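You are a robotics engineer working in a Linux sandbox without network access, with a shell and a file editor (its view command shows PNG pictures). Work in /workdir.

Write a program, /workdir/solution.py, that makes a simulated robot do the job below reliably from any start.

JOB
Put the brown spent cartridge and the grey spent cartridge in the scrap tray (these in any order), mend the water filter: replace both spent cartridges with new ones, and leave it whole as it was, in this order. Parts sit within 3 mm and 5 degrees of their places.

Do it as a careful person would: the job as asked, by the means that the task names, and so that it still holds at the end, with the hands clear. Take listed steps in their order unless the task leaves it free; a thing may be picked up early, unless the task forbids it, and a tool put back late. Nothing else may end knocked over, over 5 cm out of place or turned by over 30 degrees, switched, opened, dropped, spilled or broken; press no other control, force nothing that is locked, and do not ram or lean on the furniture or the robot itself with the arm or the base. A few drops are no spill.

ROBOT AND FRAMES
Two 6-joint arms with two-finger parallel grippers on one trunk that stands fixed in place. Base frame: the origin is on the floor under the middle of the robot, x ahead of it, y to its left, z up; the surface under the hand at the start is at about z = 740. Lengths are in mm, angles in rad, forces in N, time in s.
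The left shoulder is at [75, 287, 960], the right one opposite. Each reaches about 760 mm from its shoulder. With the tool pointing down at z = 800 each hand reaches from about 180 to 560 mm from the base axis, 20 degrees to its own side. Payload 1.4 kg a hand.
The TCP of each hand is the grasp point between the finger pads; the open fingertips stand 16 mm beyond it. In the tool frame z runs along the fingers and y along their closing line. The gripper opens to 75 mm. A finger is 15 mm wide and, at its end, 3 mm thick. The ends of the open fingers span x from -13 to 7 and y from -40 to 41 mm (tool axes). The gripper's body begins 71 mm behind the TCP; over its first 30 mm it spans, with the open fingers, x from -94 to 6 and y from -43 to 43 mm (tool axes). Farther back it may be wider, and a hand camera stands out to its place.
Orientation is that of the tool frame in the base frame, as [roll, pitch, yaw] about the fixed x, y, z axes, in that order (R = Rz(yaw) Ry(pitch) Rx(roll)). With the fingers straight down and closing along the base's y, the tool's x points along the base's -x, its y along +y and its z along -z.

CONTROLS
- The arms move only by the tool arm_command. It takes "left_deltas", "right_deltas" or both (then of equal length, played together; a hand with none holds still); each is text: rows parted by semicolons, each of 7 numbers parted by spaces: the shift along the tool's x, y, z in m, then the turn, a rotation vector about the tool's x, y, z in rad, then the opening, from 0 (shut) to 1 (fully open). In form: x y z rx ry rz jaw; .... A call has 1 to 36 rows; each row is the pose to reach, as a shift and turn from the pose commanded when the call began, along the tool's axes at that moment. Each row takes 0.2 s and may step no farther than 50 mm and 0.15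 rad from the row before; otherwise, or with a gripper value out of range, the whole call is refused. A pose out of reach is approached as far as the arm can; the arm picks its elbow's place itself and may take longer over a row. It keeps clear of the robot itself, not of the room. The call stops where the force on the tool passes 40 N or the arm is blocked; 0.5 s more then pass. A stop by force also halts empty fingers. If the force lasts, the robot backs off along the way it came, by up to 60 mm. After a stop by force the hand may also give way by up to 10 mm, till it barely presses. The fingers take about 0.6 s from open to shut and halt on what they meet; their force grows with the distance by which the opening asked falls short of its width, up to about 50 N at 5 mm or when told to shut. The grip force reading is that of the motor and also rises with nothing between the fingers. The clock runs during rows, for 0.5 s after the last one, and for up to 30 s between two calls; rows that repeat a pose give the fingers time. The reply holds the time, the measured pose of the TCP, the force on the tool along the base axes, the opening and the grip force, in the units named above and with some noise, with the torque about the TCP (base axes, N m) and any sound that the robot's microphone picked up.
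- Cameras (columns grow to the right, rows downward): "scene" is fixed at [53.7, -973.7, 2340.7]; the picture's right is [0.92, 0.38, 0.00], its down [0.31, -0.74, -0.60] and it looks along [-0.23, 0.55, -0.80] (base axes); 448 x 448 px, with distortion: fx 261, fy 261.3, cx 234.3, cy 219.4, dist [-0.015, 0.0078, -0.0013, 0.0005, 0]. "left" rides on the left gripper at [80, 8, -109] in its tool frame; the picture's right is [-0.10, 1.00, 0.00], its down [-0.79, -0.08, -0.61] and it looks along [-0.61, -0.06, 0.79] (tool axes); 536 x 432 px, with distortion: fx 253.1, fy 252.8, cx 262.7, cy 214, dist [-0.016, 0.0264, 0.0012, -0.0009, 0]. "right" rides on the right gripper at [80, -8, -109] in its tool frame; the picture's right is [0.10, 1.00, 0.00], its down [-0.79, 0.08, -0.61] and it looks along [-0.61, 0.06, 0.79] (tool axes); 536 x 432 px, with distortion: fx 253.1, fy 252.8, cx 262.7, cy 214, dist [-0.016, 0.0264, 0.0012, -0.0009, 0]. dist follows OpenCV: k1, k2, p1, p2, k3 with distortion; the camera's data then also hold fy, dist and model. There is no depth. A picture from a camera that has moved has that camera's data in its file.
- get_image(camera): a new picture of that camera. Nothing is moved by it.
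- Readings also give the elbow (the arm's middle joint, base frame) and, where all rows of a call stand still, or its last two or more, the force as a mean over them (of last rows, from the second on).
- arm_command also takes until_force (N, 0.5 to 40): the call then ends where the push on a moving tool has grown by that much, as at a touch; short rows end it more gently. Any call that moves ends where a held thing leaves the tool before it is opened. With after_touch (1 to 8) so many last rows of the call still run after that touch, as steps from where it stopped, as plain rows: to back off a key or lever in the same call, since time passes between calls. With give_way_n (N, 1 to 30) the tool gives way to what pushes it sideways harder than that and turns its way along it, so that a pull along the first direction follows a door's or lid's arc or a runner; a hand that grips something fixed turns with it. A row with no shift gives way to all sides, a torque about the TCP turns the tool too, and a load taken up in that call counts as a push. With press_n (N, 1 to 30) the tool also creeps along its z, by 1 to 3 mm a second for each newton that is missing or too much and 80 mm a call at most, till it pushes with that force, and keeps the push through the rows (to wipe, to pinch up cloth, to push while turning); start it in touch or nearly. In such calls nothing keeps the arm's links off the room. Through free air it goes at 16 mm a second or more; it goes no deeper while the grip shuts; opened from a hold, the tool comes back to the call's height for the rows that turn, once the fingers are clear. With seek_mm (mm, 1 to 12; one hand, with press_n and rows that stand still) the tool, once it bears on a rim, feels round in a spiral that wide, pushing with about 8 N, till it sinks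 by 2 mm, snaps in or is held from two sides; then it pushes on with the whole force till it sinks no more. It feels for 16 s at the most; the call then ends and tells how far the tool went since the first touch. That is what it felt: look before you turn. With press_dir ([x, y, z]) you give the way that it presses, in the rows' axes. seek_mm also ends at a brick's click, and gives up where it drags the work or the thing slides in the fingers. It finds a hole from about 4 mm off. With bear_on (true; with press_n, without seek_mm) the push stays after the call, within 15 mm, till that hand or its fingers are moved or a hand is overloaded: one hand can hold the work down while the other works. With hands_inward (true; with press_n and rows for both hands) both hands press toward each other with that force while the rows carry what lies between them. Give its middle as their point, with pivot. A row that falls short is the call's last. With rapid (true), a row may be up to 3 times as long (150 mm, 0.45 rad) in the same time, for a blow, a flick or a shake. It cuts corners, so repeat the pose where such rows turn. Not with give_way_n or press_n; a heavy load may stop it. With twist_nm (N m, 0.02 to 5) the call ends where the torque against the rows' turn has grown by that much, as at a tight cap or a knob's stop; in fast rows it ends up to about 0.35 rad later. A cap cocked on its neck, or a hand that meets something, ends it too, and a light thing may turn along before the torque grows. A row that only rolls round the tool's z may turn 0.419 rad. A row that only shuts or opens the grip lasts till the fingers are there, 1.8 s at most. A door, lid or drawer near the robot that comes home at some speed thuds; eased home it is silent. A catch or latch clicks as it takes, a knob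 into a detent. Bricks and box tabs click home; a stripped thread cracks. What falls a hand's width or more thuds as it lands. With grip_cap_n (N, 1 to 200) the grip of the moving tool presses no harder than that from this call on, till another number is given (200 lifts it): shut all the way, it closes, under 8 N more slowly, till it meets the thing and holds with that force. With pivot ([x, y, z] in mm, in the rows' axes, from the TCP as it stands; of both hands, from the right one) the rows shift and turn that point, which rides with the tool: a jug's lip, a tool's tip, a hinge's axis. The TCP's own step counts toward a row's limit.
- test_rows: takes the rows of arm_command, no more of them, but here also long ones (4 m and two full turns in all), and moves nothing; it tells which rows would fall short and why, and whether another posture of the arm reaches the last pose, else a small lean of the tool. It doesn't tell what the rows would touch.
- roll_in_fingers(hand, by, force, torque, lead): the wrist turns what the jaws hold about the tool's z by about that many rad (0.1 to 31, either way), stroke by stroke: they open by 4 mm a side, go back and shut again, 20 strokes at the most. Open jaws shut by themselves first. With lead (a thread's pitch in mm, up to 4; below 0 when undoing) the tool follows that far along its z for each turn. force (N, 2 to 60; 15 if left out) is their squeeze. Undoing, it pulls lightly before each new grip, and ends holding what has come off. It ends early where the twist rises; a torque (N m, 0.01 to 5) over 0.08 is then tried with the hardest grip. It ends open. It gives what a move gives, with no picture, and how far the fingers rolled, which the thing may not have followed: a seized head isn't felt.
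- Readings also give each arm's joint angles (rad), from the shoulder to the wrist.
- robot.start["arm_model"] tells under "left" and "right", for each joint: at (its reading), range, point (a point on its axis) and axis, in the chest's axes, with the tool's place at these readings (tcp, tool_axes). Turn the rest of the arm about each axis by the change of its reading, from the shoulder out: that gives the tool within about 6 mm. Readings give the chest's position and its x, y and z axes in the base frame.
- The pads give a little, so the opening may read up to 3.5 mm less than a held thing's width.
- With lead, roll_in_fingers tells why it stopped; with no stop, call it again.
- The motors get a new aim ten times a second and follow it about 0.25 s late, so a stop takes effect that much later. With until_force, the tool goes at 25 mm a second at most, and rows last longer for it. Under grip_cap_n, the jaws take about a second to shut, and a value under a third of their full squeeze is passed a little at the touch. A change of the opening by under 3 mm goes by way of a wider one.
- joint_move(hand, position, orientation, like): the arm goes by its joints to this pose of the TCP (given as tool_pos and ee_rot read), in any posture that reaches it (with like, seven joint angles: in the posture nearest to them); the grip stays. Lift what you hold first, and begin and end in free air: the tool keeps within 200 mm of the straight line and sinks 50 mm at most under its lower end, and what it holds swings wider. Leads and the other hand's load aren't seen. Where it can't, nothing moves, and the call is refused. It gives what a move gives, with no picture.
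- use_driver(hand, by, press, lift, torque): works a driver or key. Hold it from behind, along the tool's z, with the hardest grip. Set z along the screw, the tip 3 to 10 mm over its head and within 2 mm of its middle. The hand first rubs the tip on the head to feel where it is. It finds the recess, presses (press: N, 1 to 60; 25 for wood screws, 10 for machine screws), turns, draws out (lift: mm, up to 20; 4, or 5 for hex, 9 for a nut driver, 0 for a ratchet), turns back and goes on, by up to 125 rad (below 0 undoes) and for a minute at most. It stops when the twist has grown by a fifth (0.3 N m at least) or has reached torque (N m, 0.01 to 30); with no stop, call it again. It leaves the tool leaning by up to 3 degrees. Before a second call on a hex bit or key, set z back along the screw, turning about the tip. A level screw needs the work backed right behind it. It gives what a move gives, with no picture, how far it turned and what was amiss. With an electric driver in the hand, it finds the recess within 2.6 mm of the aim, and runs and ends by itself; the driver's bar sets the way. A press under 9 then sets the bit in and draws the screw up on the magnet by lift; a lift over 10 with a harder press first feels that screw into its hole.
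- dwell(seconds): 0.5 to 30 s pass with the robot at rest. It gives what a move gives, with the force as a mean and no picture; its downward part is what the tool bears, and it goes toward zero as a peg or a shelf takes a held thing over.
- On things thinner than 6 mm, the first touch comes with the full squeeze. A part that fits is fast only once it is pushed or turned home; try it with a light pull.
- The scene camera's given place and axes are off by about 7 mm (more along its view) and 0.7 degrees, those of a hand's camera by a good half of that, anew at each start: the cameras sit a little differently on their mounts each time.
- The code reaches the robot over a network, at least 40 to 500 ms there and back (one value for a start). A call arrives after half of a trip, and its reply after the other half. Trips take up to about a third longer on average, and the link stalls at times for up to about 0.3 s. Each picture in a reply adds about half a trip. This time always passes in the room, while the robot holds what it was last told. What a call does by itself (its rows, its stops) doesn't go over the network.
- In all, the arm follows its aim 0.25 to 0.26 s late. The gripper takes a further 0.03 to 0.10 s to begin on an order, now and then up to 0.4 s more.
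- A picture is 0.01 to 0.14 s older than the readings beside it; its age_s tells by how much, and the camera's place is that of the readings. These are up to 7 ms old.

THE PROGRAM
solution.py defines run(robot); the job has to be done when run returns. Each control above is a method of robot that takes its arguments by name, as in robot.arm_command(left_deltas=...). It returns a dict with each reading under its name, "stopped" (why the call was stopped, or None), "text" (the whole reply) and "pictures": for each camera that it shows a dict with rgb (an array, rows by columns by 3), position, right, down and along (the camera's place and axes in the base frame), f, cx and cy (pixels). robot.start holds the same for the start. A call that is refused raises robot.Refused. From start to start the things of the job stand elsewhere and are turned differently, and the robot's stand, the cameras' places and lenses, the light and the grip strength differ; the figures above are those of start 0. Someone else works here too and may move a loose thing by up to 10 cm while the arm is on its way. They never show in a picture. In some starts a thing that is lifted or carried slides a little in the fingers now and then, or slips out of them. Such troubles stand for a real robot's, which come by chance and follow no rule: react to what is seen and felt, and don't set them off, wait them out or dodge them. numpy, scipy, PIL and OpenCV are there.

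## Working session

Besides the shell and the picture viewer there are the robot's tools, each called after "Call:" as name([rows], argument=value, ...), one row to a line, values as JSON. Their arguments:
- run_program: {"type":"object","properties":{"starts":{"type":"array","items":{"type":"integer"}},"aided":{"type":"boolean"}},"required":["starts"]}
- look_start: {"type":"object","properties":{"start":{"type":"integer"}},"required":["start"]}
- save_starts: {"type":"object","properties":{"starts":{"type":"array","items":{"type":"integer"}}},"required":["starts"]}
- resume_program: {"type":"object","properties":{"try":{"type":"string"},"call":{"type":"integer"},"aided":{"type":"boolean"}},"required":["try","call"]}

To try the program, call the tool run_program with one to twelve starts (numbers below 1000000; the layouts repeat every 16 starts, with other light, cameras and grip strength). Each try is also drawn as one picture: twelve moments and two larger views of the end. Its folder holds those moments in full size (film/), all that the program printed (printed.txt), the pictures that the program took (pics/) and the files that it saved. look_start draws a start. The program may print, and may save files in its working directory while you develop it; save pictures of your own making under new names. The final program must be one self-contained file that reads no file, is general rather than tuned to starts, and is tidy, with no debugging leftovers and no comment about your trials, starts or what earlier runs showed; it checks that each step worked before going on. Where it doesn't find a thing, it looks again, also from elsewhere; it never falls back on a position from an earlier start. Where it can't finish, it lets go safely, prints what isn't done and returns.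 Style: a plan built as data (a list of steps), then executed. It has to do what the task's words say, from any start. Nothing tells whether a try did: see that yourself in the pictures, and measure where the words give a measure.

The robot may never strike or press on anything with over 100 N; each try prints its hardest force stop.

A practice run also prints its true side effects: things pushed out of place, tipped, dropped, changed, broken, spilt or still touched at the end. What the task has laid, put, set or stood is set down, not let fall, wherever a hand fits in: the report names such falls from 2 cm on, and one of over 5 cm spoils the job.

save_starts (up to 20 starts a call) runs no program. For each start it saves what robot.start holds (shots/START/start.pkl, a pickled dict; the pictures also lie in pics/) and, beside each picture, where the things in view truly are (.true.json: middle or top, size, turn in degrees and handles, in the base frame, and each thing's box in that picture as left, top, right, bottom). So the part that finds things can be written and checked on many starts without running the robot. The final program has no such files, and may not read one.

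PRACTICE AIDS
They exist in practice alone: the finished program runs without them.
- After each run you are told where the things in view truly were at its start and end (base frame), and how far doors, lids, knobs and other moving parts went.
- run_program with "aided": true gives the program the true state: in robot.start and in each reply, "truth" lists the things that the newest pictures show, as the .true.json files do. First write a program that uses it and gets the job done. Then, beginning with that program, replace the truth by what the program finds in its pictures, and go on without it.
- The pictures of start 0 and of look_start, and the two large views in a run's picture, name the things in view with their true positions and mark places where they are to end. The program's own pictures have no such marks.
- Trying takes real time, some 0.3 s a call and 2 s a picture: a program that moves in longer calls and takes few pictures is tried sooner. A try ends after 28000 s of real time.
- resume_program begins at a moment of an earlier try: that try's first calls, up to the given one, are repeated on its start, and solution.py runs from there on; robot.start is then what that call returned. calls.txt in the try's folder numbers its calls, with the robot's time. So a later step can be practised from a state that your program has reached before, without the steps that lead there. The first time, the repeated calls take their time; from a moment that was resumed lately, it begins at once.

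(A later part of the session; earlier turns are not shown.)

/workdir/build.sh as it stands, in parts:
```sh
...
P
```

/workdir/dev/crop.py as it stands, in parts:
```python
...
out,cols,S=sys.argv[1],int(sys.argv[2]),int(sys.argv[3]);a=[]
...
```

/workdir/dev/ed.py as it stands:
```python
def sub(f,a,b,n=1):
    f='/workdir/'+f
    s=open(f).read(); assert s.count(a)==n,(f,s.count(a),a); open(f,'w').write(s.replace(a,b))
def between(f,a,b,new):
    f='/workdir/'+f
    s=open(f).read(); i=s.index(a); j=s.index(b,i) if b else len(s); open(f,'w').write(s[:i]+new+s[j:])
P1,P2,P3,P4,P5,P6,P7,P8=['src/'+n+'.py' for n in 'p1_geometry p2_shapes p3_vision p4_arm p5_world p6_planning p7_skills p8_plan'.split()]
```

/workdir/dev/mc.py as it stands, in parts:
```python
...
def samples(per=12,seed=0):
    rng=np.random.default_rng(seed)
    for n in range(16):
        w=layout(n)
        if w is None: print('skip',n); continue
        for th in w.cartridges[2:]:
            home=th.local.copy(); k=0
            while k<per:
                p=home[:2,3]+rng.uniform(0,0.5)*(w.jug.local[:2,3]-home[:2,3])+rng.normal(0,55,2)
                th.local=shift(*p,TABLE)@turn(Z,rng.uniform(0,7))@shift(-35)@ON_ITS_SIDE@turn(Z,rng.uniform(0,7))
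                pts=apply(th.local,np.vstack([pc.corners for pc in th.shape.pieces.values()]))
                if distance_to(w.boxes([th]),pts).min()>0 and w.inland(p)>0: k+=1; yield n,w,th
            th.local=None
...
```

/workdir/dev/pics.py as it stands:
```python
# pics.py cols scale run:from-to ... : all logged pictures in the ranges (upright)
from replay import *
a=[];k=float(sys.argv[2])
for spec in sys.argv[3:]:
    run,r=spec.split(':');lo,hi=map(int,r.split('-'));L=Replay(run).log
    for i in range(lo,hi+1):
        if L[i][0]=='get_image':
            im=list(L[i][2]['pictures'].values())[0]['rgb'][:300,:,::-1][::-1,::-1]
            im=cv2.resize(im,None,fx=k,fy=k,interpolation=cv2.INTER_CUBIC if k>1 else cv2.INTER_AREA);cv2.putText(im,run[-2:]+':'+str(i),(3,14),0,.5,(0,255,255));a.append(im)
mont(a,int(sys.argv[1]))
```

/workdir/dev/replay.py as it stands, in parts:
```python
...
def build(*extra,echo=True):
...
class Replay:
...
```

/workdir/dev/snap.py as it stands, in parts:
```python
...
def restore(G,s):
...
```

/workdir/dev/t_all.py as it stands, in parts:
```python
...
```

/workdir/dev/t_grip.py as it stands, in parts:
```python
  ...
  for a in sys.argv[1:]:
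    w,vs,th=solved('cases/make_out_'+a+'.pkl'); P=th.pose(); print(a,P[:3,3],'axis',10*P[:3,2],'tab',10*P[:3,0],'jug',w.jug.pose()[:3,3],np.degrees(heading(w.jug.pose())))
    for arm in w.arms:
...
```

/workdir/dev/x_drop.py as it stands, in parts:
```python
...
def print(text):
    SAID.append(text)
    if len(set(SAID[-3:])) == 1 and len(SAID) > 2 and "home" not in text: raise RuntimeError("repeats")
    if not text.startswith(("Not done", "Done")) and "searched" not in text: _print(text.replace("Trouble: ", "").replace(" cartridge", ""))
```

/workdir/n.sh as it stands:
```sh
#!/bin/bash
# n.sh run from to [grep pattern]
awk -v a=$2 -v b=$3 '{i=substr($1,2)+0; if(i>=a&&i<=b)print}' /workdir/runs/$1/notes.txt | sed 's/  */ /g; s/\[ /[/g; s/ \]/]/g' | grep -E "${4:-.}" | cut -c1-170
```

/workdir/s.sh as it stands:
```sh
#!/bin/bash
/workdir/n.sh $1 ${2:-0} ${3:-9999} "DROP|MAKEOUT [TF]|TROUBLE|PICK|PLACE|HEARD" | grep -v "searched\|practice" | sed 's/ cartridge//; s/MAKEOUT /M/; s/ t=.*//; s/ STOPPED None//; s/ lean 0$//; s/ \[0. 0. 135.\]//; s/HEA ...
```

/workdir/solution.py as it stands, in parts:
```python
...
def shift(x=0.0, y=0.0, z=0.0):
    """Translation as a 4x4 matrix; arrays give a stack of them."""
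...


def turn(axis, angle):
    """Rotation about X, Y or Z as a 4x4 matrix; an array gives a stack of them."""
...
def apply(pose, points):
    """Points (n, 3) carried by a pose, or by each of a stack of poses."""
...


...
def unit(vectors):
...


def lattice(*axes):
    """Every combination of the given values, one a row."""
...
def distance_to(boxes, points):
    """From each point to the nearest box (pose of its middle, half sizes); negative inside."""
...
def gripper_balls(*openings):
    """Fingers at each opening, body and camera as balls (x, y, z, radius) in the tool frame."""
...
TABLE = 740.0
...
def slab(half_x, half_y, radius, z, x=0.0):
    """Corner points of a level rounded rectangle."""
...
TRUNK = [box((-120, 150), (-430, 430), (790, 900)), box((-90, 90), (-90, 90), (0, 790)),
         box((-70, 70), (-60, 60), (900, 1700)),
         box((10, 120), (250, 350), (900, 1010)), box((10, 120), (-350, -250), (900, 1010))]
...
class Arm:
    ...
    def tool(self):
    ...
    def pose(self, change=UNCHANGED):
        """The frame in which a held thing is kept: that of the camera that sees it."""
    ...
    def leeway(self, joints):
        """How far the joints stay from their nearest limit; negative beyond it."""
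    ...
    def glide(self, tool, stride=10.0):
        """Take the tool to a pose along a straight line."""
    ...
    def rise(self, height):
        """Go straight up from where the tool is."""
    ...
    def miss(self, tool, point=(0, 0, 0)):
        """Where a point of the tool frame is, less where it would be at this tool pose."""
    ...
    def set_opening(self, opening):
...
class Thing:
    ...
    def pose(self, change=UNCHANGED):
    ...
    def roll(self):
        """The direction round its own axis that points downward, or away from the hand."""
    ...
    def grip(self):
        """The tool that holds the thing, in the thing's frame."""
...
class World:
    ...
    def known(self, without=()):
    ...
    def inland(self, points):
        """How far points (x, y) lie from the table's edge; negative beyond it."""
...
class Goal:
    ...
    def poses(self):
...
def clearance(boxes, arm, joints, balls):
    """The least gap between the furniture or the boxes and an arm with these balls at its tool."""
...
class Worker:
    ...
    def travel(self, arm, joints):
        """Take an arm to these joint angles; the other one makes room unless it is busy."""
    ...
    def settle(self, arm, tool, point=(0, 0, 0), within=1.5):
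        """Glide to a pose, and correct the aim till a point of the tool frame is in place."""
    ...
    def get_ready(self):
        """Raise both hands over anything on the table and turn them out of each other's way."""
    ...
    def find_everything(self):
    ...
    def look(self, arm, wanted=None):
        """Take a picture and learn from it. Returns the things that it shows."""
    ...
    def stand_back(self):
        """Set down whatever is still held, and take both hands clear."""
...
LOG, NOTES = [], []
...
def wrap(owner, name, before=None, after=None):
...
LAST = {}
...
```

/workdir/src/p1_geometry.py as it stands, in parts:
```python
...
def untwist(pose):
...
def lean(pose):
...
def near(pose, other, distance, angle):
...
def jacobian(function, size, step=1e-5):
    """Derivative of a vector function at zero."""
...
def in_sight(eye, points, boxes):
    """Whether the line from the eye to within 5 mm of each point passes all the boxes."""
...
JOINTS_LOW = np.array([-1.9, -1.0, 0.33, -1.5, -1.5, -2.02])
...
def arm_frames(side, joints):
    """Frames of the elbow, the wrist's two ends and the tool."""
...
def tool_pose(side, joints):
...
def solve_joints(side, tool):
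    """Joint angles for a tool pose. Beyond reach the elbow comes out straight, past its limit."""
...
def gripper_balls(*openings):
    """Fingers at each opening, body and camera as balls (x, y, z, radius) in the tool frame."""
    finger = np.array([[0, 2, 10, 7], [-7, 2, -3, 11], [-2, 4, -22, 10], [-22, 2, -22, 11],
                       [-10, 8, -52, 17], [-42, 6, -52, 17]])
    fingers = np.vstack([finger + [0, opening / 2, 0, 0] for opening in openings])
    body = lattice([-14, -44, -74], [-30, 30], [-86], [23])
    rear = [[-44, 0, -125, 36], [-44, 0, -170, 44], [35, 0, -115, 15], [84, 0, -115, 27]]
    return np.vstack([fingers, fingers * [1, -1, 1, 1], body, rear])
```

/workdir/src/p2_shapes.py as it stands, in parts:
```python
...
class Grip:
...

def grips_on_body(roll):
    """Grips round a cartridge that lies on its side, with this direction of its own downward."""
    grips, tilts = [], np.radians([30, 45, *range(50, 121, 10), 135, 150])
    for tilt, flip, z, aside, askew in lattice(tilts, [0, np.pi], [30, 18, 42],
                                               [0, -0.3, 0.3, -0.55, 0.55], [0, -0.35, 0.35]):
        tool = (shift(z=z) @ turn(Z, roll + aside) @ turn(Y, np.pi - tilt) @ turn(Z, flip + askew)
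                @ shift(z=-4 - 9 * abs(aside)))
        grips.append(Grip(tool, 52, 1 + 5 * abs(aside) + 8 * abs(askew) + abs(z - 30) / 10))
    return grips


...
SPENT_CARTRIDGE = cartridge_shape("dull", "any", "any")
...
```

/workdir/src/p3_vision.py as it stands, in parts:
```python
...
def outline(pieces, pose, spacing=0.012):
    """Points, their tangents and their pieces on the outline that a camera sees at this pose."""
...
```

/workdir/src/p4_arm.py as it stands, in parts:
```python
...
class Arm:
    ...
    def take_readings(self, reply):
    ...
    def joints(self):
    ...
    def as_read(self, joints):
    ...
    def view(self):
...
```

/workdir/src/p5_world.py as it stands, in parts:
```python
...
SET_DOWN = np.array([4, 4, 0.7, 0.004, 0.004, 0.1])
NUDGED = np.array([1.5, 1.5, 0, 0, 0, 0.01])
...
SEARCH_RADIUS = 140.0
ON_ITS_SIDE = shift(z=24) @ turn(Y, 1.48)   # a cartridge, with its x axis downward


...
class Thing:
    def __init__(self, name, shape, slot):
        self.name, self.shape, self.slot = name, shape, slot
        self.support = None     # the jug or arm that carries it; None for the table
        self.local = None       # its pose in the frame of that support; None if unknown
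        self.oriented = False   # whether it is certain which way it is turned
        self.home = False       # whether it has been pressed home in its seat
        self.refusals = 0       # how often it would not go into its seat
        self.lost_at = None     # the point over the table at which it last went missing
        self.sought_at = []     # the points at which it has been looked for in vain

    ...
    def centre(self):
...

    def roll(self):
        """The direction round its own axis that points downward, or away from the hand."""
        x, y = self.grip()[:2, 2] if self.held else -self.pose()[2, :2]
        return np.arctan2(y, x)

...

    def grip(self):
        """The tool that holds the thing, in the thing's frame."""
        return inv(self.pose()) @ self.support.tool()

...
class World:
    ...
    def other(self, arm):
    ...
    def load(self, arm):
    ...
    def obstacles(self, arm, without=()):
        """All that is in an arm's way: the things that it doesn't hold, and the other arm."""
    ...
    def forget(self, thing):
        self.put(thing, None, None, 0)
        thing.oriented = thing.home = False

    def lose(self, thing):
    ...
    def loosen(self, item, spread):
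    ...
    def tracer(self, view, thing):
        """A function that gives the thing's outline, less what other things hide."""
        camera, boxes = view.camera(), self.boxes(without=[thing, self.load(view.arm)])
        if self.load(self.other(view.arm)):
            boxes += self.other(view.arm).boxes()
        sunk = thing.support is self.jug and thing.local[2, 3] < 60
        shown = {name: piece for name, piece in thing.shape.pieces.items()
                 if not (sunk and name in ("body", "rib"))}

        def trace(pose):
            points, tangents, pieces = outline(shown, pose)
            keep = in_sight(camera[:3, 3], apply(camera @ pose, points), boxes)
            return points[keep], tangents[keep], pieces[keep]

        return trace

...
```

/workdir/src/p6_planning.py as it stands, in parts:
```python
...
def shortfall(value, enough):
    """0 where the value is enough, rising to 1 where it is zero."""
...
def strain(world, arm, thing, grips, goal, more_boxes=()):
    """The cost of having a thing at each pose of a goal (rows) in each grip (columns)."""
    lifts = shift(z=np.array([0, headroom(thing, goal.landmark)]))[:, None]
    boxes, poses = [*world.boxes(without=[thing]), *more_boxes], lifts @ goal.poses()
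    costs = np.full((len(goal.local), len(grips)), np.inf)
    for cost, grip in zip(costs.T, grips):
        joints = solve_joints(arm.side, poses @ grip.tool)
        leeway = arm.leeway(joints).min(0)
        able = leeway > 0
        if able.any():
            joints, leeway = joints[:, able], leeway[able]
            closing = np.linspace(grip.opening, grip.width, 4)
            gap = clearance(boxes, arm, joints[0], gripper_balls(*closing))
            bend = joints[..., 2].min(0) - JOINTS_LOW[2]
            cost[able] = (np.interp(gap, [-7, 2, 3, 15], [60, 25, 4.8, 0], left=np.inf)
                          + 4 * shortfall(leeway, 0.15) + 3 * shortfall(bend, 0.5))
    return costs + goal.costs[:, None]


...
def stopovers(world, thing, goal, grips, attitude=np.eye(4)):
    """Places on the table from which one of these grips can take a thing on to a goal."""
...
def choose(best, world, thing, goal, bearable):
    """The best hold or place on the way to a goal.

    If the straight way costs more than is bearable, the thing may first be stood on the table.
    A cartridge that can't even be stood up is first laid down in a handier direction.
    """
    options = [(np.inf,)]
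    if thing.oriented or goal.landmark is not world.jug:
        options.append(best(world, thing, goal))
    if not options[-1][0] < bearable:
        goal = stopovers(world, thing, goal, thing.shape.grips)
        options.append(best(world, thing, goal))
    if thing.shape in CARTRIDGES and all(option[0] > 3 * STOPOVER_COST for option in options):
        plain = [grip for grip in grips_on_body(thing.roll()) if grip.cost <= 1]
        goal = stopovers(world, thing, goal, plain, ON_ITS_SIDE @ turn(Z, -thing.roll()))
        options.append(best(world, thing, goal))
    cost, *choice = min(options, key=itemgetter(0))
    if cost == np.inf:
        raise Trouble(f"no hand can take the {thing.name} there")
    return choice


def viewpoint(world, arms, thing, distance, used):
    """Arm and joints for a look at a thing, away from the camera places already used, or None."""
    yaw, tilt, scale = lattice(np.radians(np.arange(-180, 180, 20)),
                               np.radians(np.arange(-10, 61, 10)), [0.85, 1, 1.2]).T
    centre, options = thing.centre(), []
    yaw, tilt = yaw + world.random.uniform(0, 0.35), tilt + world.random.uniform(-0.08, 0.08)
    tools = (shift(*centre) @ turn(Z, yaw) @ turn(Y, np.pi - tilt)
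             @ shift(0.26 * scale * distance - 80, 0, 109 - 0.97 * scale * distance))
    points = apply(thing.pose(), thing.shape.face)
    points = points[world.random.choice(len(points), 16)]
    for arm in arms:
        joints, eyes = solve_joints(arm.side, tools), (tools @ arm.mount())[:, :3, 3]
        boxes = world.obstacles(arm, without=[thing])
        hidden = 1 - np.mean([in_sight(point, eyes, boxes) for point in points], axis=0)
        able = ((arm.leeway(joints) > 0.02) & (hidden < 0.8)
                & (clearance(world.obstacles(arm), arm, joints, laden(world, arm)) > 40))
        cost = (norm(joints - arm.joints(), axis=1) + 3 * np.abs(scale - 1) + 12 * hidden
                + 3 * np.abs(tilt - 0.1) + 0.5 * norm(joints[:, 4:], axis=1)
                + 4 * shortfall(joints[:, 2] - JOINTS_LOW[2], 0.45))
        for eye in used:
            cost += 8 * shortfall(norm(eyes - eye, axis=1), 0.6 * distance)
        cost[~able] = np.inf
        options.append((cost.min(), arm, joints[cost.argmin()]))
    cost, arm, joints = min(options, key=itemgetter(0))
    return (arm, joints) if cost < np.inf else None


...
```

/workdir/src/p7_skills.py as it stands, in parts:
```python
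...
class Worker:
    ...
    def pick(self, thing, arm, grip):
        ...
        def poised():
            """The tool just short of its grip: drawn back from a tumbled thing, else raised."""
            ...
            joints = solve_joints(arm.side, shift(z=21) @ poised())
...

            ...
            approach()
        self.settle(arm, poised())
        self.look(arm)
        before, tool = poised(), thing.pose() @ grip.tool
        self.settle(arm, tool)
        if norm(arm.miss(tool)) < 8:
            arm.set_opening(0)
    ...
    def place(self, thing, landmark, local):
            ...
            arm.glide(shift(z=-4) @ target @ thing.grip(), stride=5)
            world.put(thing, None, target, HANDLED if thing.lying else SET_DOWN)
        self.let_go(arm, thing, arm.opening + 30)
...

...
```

View /workdir/dev/m.png

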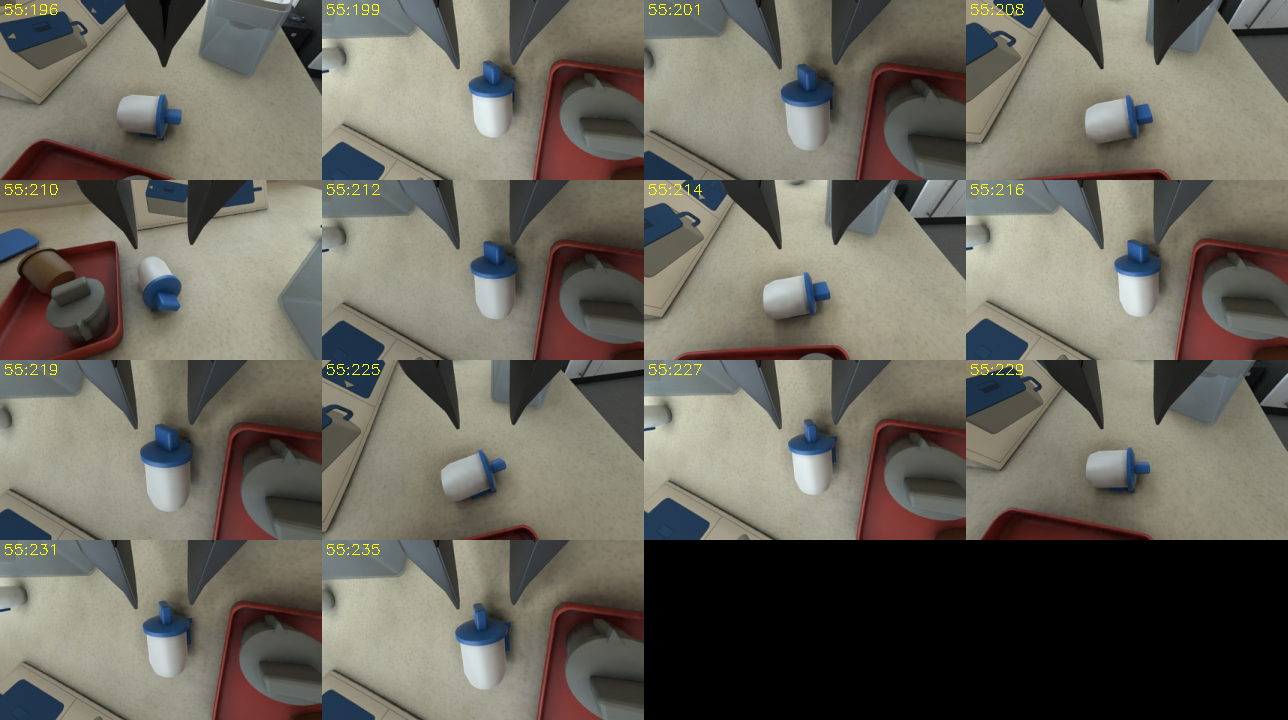

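```bash
cd /workdir/dev && cat > t_tmp.py <<'EOF'
from snap import *
run='042_start55'
G={'REPLAY':True,'ECHO':False,'__name__':'__main__'};exec(compile(open(f'/workdir/runs/{run}/solution.py').read(),'s','exec'),G)
globals().update({k:v for k,v in G.items() if k not in('__name__','print','run')})
import builtins
def show(r,arm,*a,**k):
    if len(LOG)-1 in (200,202,204):
        w=LAST['worker'].world; T=arm.tool(); out=[]
        for th in w.known():
            p=apply(inv(T)@th.pose(),th.shape.corners)
            if th is w.tray: p=np.vstack([np.linspace(a,b,30) for a,b in zip(p[:28],np.roll(p[:28],1,0))])
            if th is w.jug: c=slab(113,58,11,0); p=apply(inv(T)@th.pose(),np.vstack([c+[0,0,z] for z in range(0,143,7)]))
            B=gripper_balls(50); d=norm(p[:,None]-B[:,:3],axis=2)-B[:,3]; i,j=np.unravel_index(d.argmin(),d.shape)
            if d.min()<50: out.append((th.name[:10],round(d.min()),p[i],B[j]))
        z=apply(T,B[:,:3])[:,2]-B[:,3]-TABLE
        sys.stderr.write(f"{len(LOG)-1} {out} table {z.min():.0f} {B[z.argmin()]} up in tool {10*T[2,:3]} torque {LOG[-1][2]['left_wrist_torque']} F {LOG[-1][2]['left_contact_force']}\n")
        F=T[:3,:3].T@LOG[-1][2]['left_contact_force']; M=T[:3,:3].T@LOG[-1][2]['left_wrist_torque']*1000
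        sys.stderr.write(f"   line {np.cross(F,M)/(F@F)} dir {10*unit(F)}\n")
wrap(Arm,'glide',after=show)
with contextlib.redirect_stdout(io.StringIO()):
    try: G['run'](Replay(run,205))
    except End: pass
EOF
python3 t_tmp.py; python3 t_grip.py $(ls cases | grep make_out_042_start56 | sed 's/make_out_//; s/.pkl//' | tail -1); cat crop.py | head
```

```text
042_start56_100 [572.4 -30.1 762.7] axis [ 9.2 -3.9  0.7] tab [-3.2 -8.3 -4.5] jug [435.5 -96.4 739.8] -40.006523309776675
   left 0.04 4 52 [ 5.2 -2.2 -8.3] [-0.6  1.4  0.6  0.6  0.1  0.2]
   left 0.66 3 52 [ 7.  -3.  -6.5] [-0.6  1.2  1.   0.1  0.2  0.2]
   left 0.77 2 52 [ 7.  -3.  -6.5] [-0.6  1.1  1.1  0.   0.2  0.2]
   left 0.67 1 52 [ 7.  -3.  -6.5] [-0.6  1.2  1.   0.1  0.1 -0.1]
   right 0.29 5 52 [ 5.2 -2.2 -8.3] [ 0.5  1.3  0.7  0.8 -0.5  1.2]
   right 0.14 4 52 [ 1.8  2.5 -9.5] [ 0.5  1.3  0.7  0.9  0.1 -1.9]
   right 0.82 3 52 [ 6.1  0.2 -7.9] [ 0.5  1.1  1.2  0.3 -0.3  0.9]
   right 0.79 2 52 [ 7.  -3.  -6.5] [ 0.6  1.1  1.1  0.3 -0.7  1.1]
import sys,cv2,numpy as np
# crop.py out cols size  file,cx,cy,half ...   (coords in the 180-degree turned picture)
out,cols,S=sys.argv[1],int(sys.argv[2]),int(sys.argv[3]);a=[]
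for s in sys.argv[4:]:
    f,x,y,h=s.split(',');x,y,h=float(x),float(y),float(h);im=np.ascontiguousarray(cv2.imread(f)[::-1,::-1]);k=S/2/h
    i=cv2.warpAffine(im,np.array([[k,0,S/2-k*x],[0,k,S/2-k*y]]),(S,S),flags=cv2.INTER_CUBIC)
    a.append((255*(i/255.)**0.75).astype(np.uint8))
while len(a)%cols: a.append(a[0]*0)
cv2.imwrite(out,np.vstack([np.hstack(a[i:i+cols]) for i in range(0,len(a),cols)]))200 [('tray', 31, array([ 16.2, -60.7,  14.2]), array([  0., -27.,  10.,   7.])), ('first new ', 17, array([ 5.1, -8.6, 23.9]), array([  0., -27.,  10.,   7.]))] table 30 [-74. -30. -86.  23.] up in tool [ 6.2  4.4 -6.5] torque [-0.03, 0.04, -0.02] F [0.1, 0.8, 0.5]
   line [  2.6  -9.6 -51.8] dir [ 9.9 -1.   0.7]
202 [('tray', 38, array([ 16.8, -71.1,  -8.7]), array([ -2., -29., -22.,  10.])), ('first new ', 7, array([  9.2, -16.7,   6.1]), array([  0., -27.,  10.,   7.]))] table 19 [  0. -27.  10.   7.] up in tool [ 6.2  4.3 -6.6] torque [-0.8, 1.34, -0.22] F [-6.1, -2.4, 10.2]
   line [-108.1  -61.6  -37.4] dir [ 2.8  0.9 -9.6]
204 [('tray', 36, array([ 17.3, -69.3, -10.1]), array([ -2., -29., -22.,  10.])), ('first new ', 8, array([  8.3, -15.7,   3.7]), array([  0., -27.,  10.,   7.]))] table 18 [  0. -27.  10.   7.] up in tool [ 6.1  4.4 -6.6] torque [-1.45, 2.65, -0.61] F [-12.4, -3.8, 20.6]
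   line [-103.8  -61.2  -38.1] dir [ 3.1  0.7 -9.5]
```

View /workdir/dev/m.png

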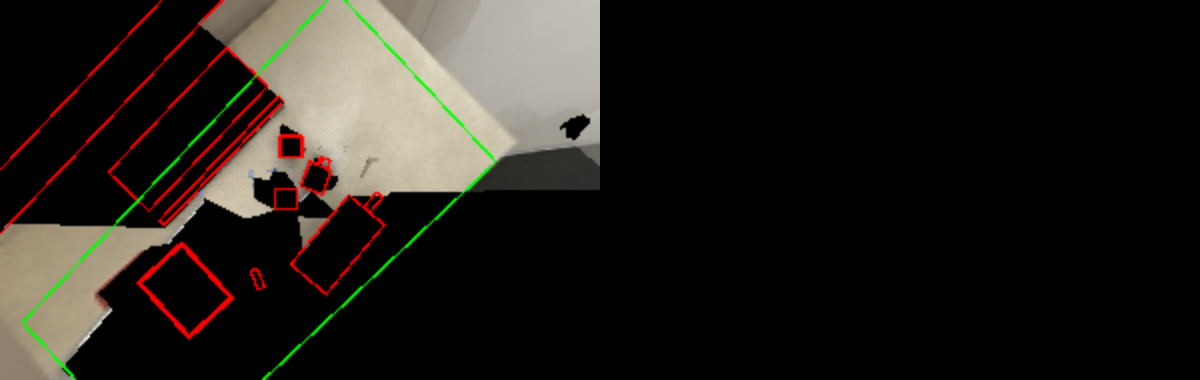

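```bash
cd /workdir/dev && cat > t_tmp.py <<'EOF'
from snap import *
G=build(echo=False); globals().update({k:v for k,v in G.items() if k!='__name__'})
L=pickle.load(open('/workdir/runs/042_start55/log.pkl','rb'))
w,vs,th,tr=restore(G,pickle.load(open('cases/make_out_042_start55_194.pkl','rb'))); a=w.arms[0]
print(a.errors*100)
for i in (202,204,238):
    r=L[i][2]; a.take_readings(r); q=a.joints(); e,wr,h,t=arm_frames(1,q); F=np.array(r['left_contact_force']); M=1000*np.array(r['left_wrist_torque'])
    qr=solve_joints(1,a.read_tool); J=jacobian(lambda s: np.r_[tool_pose(1,qr+s)[:3,3],untwist(tool_pose(1,qr+s)@inv(a.read_tool))[3:]],6)
    print(i,'tau',J.T@np.r_[F,M]/100,'wrist',wr[:3,3],'hand',h[:3,3],'motor end',apply(h,np.array([[0,0,96.]]))[0],'tcp',t[:3,3],'corner',apply(t,np.array([[-94,-43,-71.]]))[0],'line',t[:3,3]+np.cross(F,M)/(F@F),F)
EOF
python3 t_tmp.py; ../s.sh 042_start56 60; python3 pics.py 4 0.6 042_start56:100-129
```

```text
[  3.3  -0.9  -0.9   5.1  -0.2   3.9   2.6   4.1 197.9 164.2 195.1  -0.2  -0.7  -0.4]
202 tau [-19.6 -25.9  -6.5   2.6  -5.6   1.2] wrist [228.9  49.2 941.6] hand [232.1  44.5 867.8] motor end [285.5 -34.9 875.2] tcp [348.4 141.1 785.8] corner [253.6  64.7 755.7] line [259.   76.4 717.1] [-6.1 -2.4 10.2]
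204 tau [-38.2 -49.1  -7.9   7.8  -9.7   4.2] wrist [229.8  52.5 941.2] hand [233.6  47.  867.5] motor end [287.7 -31.8 876.2] tcp [349.5 143.3 784.5] corner [255.2  65.9 755.2] line [261.3  80.1 719.7] [-12.4  -3.8  20.6]
238 tau [-38.4 -52.2 -11.    6.1  -7.9   3.5] wrist [230.3  51.6 940.4] hand [233.9  46.4 866.6] motor end [287.9 -32.5 874.9] tcp [350.3 144.  786. ] corner [256.9  66.3 754.8] line [266.7  80.5 724.7] [-12.2  -4.2  21. ]
[100] MTrue;[102] ^ L front spent w52 t120 h82;[113] TROUBLE no hand can take the front spent there;[115] TROUBLE no hand can take the front spent there;[117] TROUBLE no hand can take the front spent there;[119] TROUBLE no hand can take the front spent there;
```

View /workdir/dev/m.png

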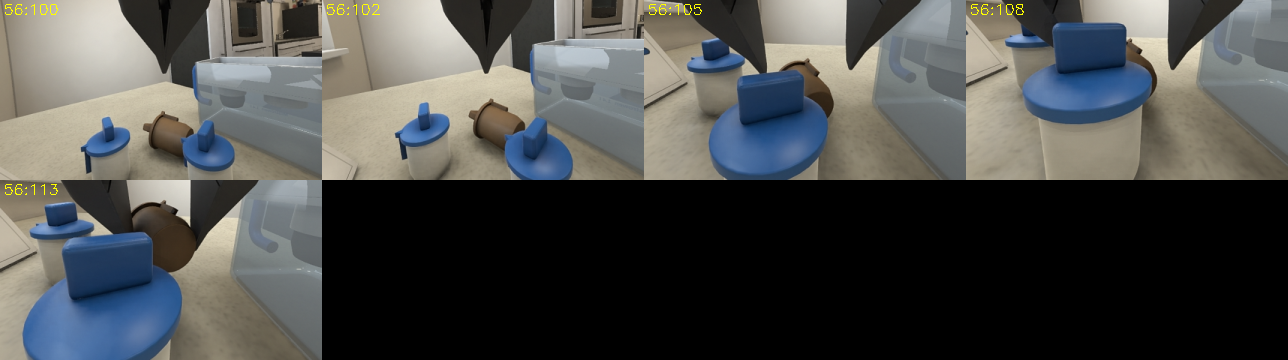

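```bash
cd /workdir && cat > dev/x_probe.py <<'EOF'
def run(robot):
    wk = Worker(robot); w = wk.world; wk.get_ready(); wk.find_everything()
    D = [((0, 0, 1), 50), ((-.61, -.44, .66), 50), ((-.61, -.44, .66), 75), ((-.61, -.44, .66), 10), ((-.61, .44, .66), 75), ((-.61, .44, .66), 10), ((-.85, 0, .53), 50),
         ((0, -.9, .44), 75), ((0, -.9, .44), 10), ((0, .9, .44), 10), ((.9, 0, .44), 50), ((.7, .6, .38), 50), ((.7, -.6, .38), 50)]
    boxes = w.boxes()
    places = lattice(np.arange(250, 650, 25), np.arange(-600, 600, 25)); places = places[w.inland(places) > 100]
    for d, opening in D:
        d = unit(np.array(d, float)); balls = gripper_balls(opening); support = (balls[:, :3] @ d + balls[:, 3]); low = balls[support.argmax(), :3]; support = support.max()
        R = np.eye(4); R[:3, :3] = Rotation.align_vectors([[0, 0, -1]], [d])[0].as_matrix()
        T = (shift(*places.T, TABLE + support - low @ d)[:, None] @ turn(Z, np.arange(24) * np.pi / 12) @ R @ shift(*-low)).reshape(-1, 4, 4); best = []
        for arm in w.arms:
            j = solve_joints(arm.side, shift(z=np.array([0, 60.]))[:, None] @ T)
            big = balls + [0, 0, 0, 0]
            c = np.minimum(clearance(boxes, arm, j[1], big) - 20, distance_to(boxes + TRUNK, apply(T, balls[:, :3])).min(-1) - 60)
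            s = np.minimum(np.minimum(arm.leeway(j).min(0), j[..., 2].min(0) - 0.8) * 100, c); best.append((s.max(), arm, T[s.argmax()]))
        s, arm, T = max(best, key=itemgetter(0))
        if s < 5: print(d, "no place"); continue
        try:
            arm.set_opening(opening); wk.travel(arm, solve_joints(arm.side, shift(z=55) @ T)); wk.look(arm); wk.settle(arm, shift(z=36) @ T); out = []
            for z in np.arange(32, -30, -4):
                arm.glide(shift(z=z) @ T); out.append(round(z + arm.miss(shift(z=z) @ T, low)[2]))
                if len(out) > 2 and out[-3] - out[-1] < 3: break
            r = LOG[-1][2]; t = arm.tool(); F = t[:3, :3].T @ r[arm.name + '_contact_force']; M = t[:3, :3].T @ r[arm.name + '_wrist_torque'] * 1000
            print(arm.name[0], -10 * t[2, :3], opening, "model %.0f true %.0f" % (support, t[2, 3] - TABLE), "gap", out[-3:], np.cross(F, M) / (F @ F), F)
            arm.rise(60)
        except Trouble as e: print(d, e); arm.rise(60)
    wk.stand_back()
EOF
./build.sh dev dev/x_probe.py; cd dev; cat > t_tmp.py <<'EOF'
from snap import *
run='042_start56'
G={'REPLAY':True,'ECHO':False,'__name__':'__main__'};exec(compile(open(f'/workdir/runs/{run}/solution.py').read(),'s','exec'),G)
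globals().update({k:v for k,v in G.items() if k not in('__name__','print','run')})
def show(r,w,th,goal):
    g=th.grip(); a=th.support; j=solve_joints(a.side,goal.poses()@g); ok=a.leeway(j)>0
    sys.stderr.write(f"{r[0]} n {len(goal.local)} reach {ok.sum()} gap {clearance(w.boxes([th]),a,j[ok],gripper_balls(75,a.opening)).max(initial=-99):.0f} grip {g[:3,3]} z {10*g[:3,2]} y {10*g[:3,1]} roll {th.roll():.2f}\n")
wrap(G,'best_place',after=show)
wrap(G,'best_hold',after=lambda r,w,th,goal: sys.stderr.write(f"hold {r[0]} {len(goal.local)} {r[2] and (r[2].tool[:3,3],10*r[2].tool[:3,2],10*r[2].tool[:3,1])} roll {th.roll():.2f}\n"))
with contextlib.redirect_stdout(io.StringIO()):
    try: G['run'](Replay(run,114))
    except End: pass
EOF
python3 t_tmp.py 2>&1 | tail -7
```

```text
0.0 n 192 reach 98 gap 51 grip [-3.6  0.2 82.9] z [ 5.   0.  -8.6] y [ 0. 10.  0.] roll 0.01
hold inf 192 None roll 1.10
hold inf 1832 None roll 1.10
hold 37.30217880690691 584 (array([-4. , -4.2, 14.7]), array([6. , 6.2, 5. ]), array([-7.9,  5.3,  3. ])) roll 1.10
inf n 192 reach 0 gap -99 grip [-2.8 -2.  12.3] z [3.  4.4 8.4] y [-8.3  5.5  0.1] roll 0.97
inf n 1834 reach 0 gap -99 grip [-2.8 -2.  12.3] z [3.  4.4 8.4] y [-8.3  5.5  0.1] roll 0.97
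inf n 584 reach 93 gap -21 grip [-2.8 -2.  12.3] z [3.  4.4 8.4] y [-8.3  5.5  0.1] roll 0.97
```

Call:
run_program(starts=[55], aided=true)

```text
start 55: the program ran to its end; ended at 399 s after 226 calls; force stops 0; side effects: none; picture: runs/043_start55/film.png
truly, at the start (base frame, mm): scrap tray top [308.0, 294.0, 744.0], turned -45.0 degrees; filter jug middle [470.0, -125.0, 811.0], turned -66.0 degrees; new cartridge middle [492.0, 92.0, 783.0], turned -19.0 degrees; new cartridge middle [681.0, -83.0, 783.0], turned 156.0 degrees; jug lid middle [460.0, -102.0, 894.0], turned -66.0 degrees; scrap tray middle [308.0, 294.0, 755.0], turned -45.0 degrees
truly, at the end (base frame, mm): scrap tray top [308.0, 294.0, 744.0], turned -45.0 degrees; filter jug middle [470.0, -125.0, 811.0], turned -66.0 degrees; new cartridge middle [492.0, 92.0, 783.0], turned -19.0 degrees; new cartridge middle [681.0, -83.0, 783.0], turned 156.0 degrees; jug lid middle [460.0, -102.0, 894.0], turned -66.0 degrees; scrap tray middle [308.0, 294.0, 755.0], turned -45.0 degrees
l [ 0.  0. 10.] 50 model 17 true 20 gap [5, 3, 3] [-13.3  20.2   2.2] [ 0.7  1.  -4.9]
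l [-6.1 -4.4  6.6] 50 model 25 true 49 gap [24, 24, 24] [-69.6 -38.4 -84.2] [ 2.1  4.7 -3.9]
l [-6.1 -4.3  6.6] 75 model 31 true 52 gap [24, 22, 22] [-28.1  -6.8 -75.2] [ 4.2  0.6 -1.6]
l [-6.2 -4.4  6.6] 10 model 25 true 40 gap [17, 15, 15] [-76.  -28.5 -80.8] [ 6.9  0.2 -6.6]
l [-6.2  4.3  6.6] 75 model 31 true 54 gap [23, 23, 24] [-75.3  41.9 -91. ] [ 5.7 -1.1 -5.2]
l [-6.1  4.5  6.5] 10 model 25 true 40 gap [16, 15, 15] [-48.3   6.  -73.8] [ 2.1 -4.4 -1.8]
l [-8.5  0.   5.3] 50 model 40 true 58 gap [20, 18, 18] [-38.2   2.5 -70.1] [ 4.8 -2.8 -2.7]
l [-0.2 -9.   4.4] 75 model 47 true 49 gap [3, 2, 2] [ -6.  -14.6 -33.2] [ 0.4  3.4 -1.6]
r [-0.  -9.   4.3] 10 model 18 true 13 gap [-4, -5, -5] [-3.   0.5 -4.7] [ 4.7  2.1 -2.8]
l [-0.2  9.1  4.2] 10 model 18 true 19 gap [2, 2, 1] [-26.2 -10.2 -14.1] [ 2.3 -3.7 -1.6]
l [ 9.  -0.1  4.4] 50 model 52 true 40 gap [-10, -11, -11] [  64.8   18.9 -141.9] [-8.5  2.4 -3.6]
l [6.9 6.2 3.8] 50 model 42 true 39 gap [-2, -3, -3] [ 86.1  32.6 -59.2] [-2.7 -4.6 -6.5]
l [ 7.1 -6.1  3.4] 50 model 42 true 33 gap [-13, -15, -15] [ 28.6 -17.5 -26. ] [-3.6  7.  -8.7]
```

```bash
cd /workdir/dev && export OMP_NUM_THREADS=1 && cat > /tmp/e.py <<'EOF'
from ed import *
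sub(P1,'''                       [-10, 8, -52, 17], [-42, 6, -52, 17]])''','''                       [-10, 8, -52, 17], [-35, 6, -48, 17], [-58, 8, -53, 17], [-80, 10, -56, 19]])''')
sub(P5,'''ON_ITS_SIDE = shift(z=24) @ turn(Y, 1.48)   # a cartridge, with its x axis downward
''','')
between(P5,'    def roll(self):','    def grip(self):','''    def attitude(self):
        """The thing turned as it now is, over the origin and just touching the plane z = 0."""
        turned = shift(*-self.centre()) @ self.pose()
        return shift(z=-apply(turned, self.shape.corners)[:, 2].min()) @ turned

    def grips(self):
        """The ways in which the thing can be taken as it now is; those that failed cost more."""
        grips = list(self.shape.grips) if self.oriented or self.tumbled else []
        grips += grips_on_body(self.pose()) if self.lying else []
        return [Grip(grip.tool, grip.width,
                     grip.cost + 8 * sum(near(grip.tool, tool, 20, 0.4) for tool in self.missed_by))
                for grip in grips]

''')
sub(P5,'''        self.lost_at = None ''','''        self.missed_by = []     # the tool poses, in its frame, that have failed to grip it
        self.lost_at = None ''')
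sub(P2,'''def grips_on_body(roll):
    """Grips round a cartridge that lies on its side, with this direction of its own downward."""
''','''def grips_on_body(pose):
    """Grips round a cartridge that lies on its side at this pose."""
    roll = np.arctan2(-pose[Z, Y], -pose[Z, X])
''')
sub(P6,'''        plain = [grip for grip in grips_on_body(thing.roll()) if grip.cost <= 1]
        goal = stopovers(world, thing, goal, plain, ON_ITS_SIDE @ turn(Z, -thing.roll()))
''','''        plain = [grip for grip in grips_on_body(thing.pose()) if grip.cost <= 1]
        goal = stopovers(world, thing, goal, plain, thing.attitude())
''')
sub(P6,'bend = joints[..., 2].min(0) - JOINTS_LOW[2]','bend = arm.as_read(joints)[..., 2].min(0) - JOINTS_LOW[2]')
sub(P6,'+ 3 * shortfall(bend, 0.5))','+ 8 * shortfall(bend, 0.5) ** 2)')
sub(P6,'boxes = world.obstacles(arm, without=[thing])','boxes = world.obstacles(arm, without=[thing]) + TRUNK')
sub(P5,'self.boxes(without=[thing, self.load(view.arm)])','self.boxes(without=[thing, self.load(view.arm)]) + TRUNK')
sub(P7,'HANDLED if thing.lying else SET_DOWN','HANDLED if lean(target) > 0.1 else SET_DOWN')
sub(P7,'''        self.settle(arm, poised())
        self.look(arm)
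        before, tool = poised(), thing.pose() @ grip.tool
''','''        self.settle(arm, poised())
        self.look(arm)
        before, tool = poised(), thing.pose() @ grip.tool
        thing.missed_by.append(grip.tool)
''')
sub(P7,'''        thing.home = False
        world.loosen(thing.base, NUDGED)''','''        thing.home, thing.missed_by = False, []
        world.loosen(thing.base, NUDGED)''')
EOF
PYTHONPATH=. python3 /tmp/e.py && ../build.sh dev && sed -i 's/@ON_ITS_SIDE@/@shift(z=24)@turn(Y,1.48)@/' mc.py && (N=4 python3 mc.py & python3 t_case.py 'make_out_042_start49_*'; wait)
```

```text
skip 1
skip 3
skip 6
skip 7
skip 9
skip 12
80 easy 0.90 tight 0.07 none 0.03 tab 0.15 far of none [653 688] 0.9s each
make_out_042_start49_101 front spent off 12 True [279, 276, 135, 125, 125] (85, -173.0) (array([4.3, 1.4, 0.5]), 84, -173, True) 17s
make_out_042_start49_203 first new c off 33 False [0, 0, 0, 0, 0] (85, -38.0) False 16s
make_out_042_start49_261 first new c off 33 False [13, 0, 0, 0, 0] (85, -38.0) False 15s
make_out_042_start49_278 first new c off 70 False [46, 45, 0, 0, 0] (85, -38.0) False 16s
make_out_042_start49_316 first new c off 73 False [0, 0, 0, 0, 0] (85, -38.0) False 16s
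make_out_042_start49_344 first new c off 33 False [0, 0, 0, 0, 0] (85, -38.0) False 15s
```

View /workdir/dev/m.png

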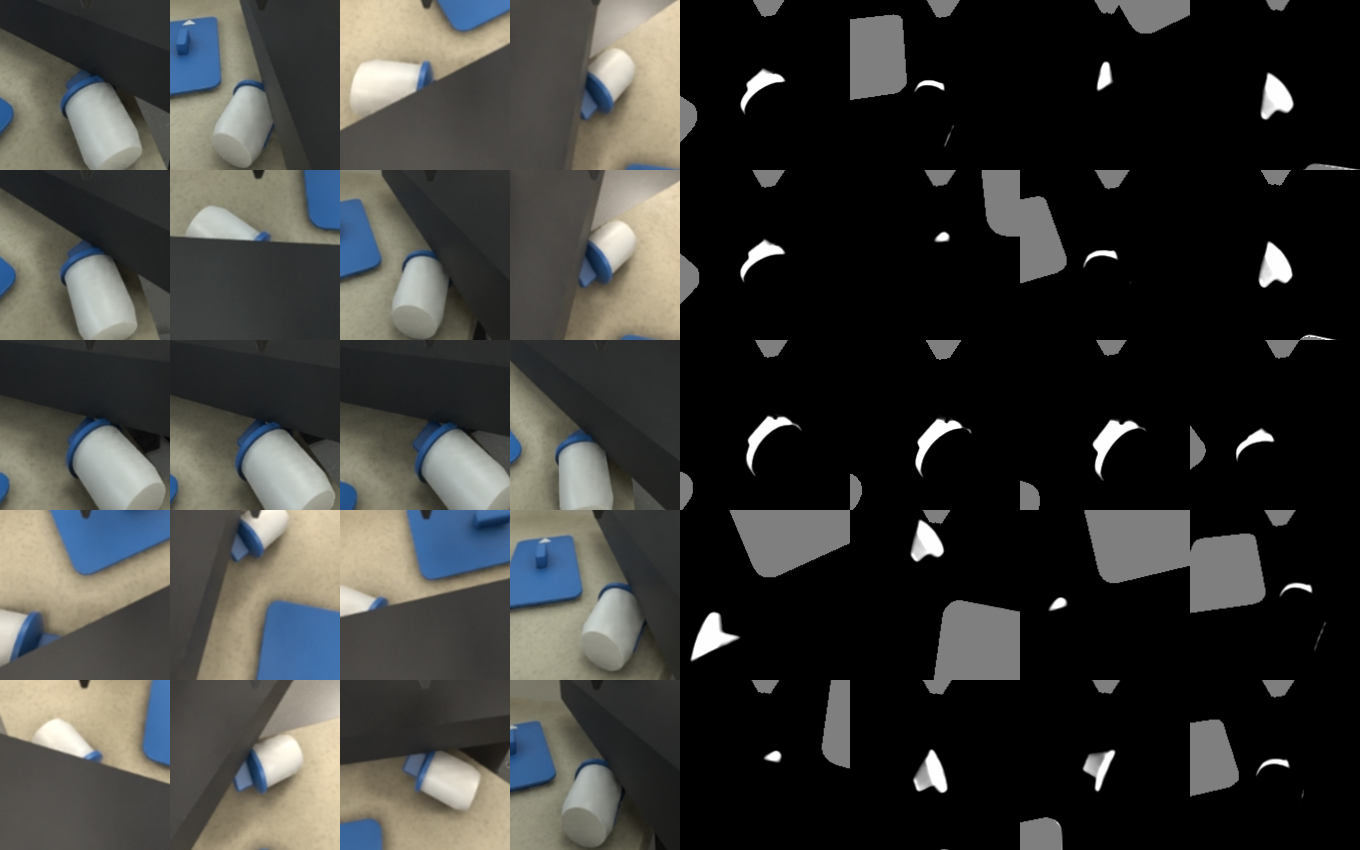

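```bash
cd /workdir/dev && export OMP_NUM_THREADS=1 && cat > /tmp/e.py <<'EOF'
from ed import *
between(P5,'    def tracer(self, view, thing):','            keep = in_sight(camera[:3, 3]','''    def tracer(self, view, thing):
        """A function that gives the thing's outline, less what other things hide.

        A new cartridge's pale body counts only if it lies on its side and shows little else.
        """
        camera, boxes = view.camera(), self.boxes(without=[thing, self.load(view.arm)]) + TRUNK
        if self.load(self.other(view.arm)):
            boxes += self.other(view.arm).boxes()
        sunk = thing.support is self.jug and thing.local[2, 3] < 60

        def trace(pose):
            shown = {name: piece for name, piece in thing.shape.pieces.items()
                     if not (sunk and name in ("body", "rib"))}
            if "body" in shown and lean(camera @ pose) > 0.9:
                shown["body"] = SPENT_CARTRIDGE.pieces["body"]
            points, tangents, pieces = outline(shown, pose)
''')
EOF
PYTHONPATH=. python3 /tmp/e.py && ../build.sh dev && python3 t_all.py new
```

```text
34_17_220:307  34_17_337:258  34_18_299:227  34_18_378:226  34_22_183:247  34_22_315:295  35_10_211:279  35_12_227:268  35_12_322:139  35_12_364:98  35_12_408:135  35_9_342:262  35_9_552:39 NO  40_14_226:101  40_14_301:193  40_14_396:269  40_14_453:266  40_16_217:294  40_16_329:281  40_27_196:238  40_41_268:327  40_41_371:263  40_41_425:245  41_14_247:113  41_14_373:249  42_49_203:141  42_49_261:153  42_49_278:286  42_49_316:0 NO  42_49_344:136  42_54_194:220  42_55_194:307  42_55_281:388  42_55_379:192
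```

```bash
cd /workdir && cat > dev/x_quiet.py <<'EOF'
_print, SAID = print, []
def print(text):
    if not text.startswith("Done"): _print(text.replace("Trouble: ", "").replace(" cartridge", "")[:75])
EOF
sed -i 's/_print(text.replace("Trouble: ", "").replace(" cartridge", ""))/_print(text.replace("Trouble: ", "").replace(" cartridge", "")[:75])/' dev/x_drop.py; ./build.sh dev dev/x_quiet.py
```

```text
(no output)
```

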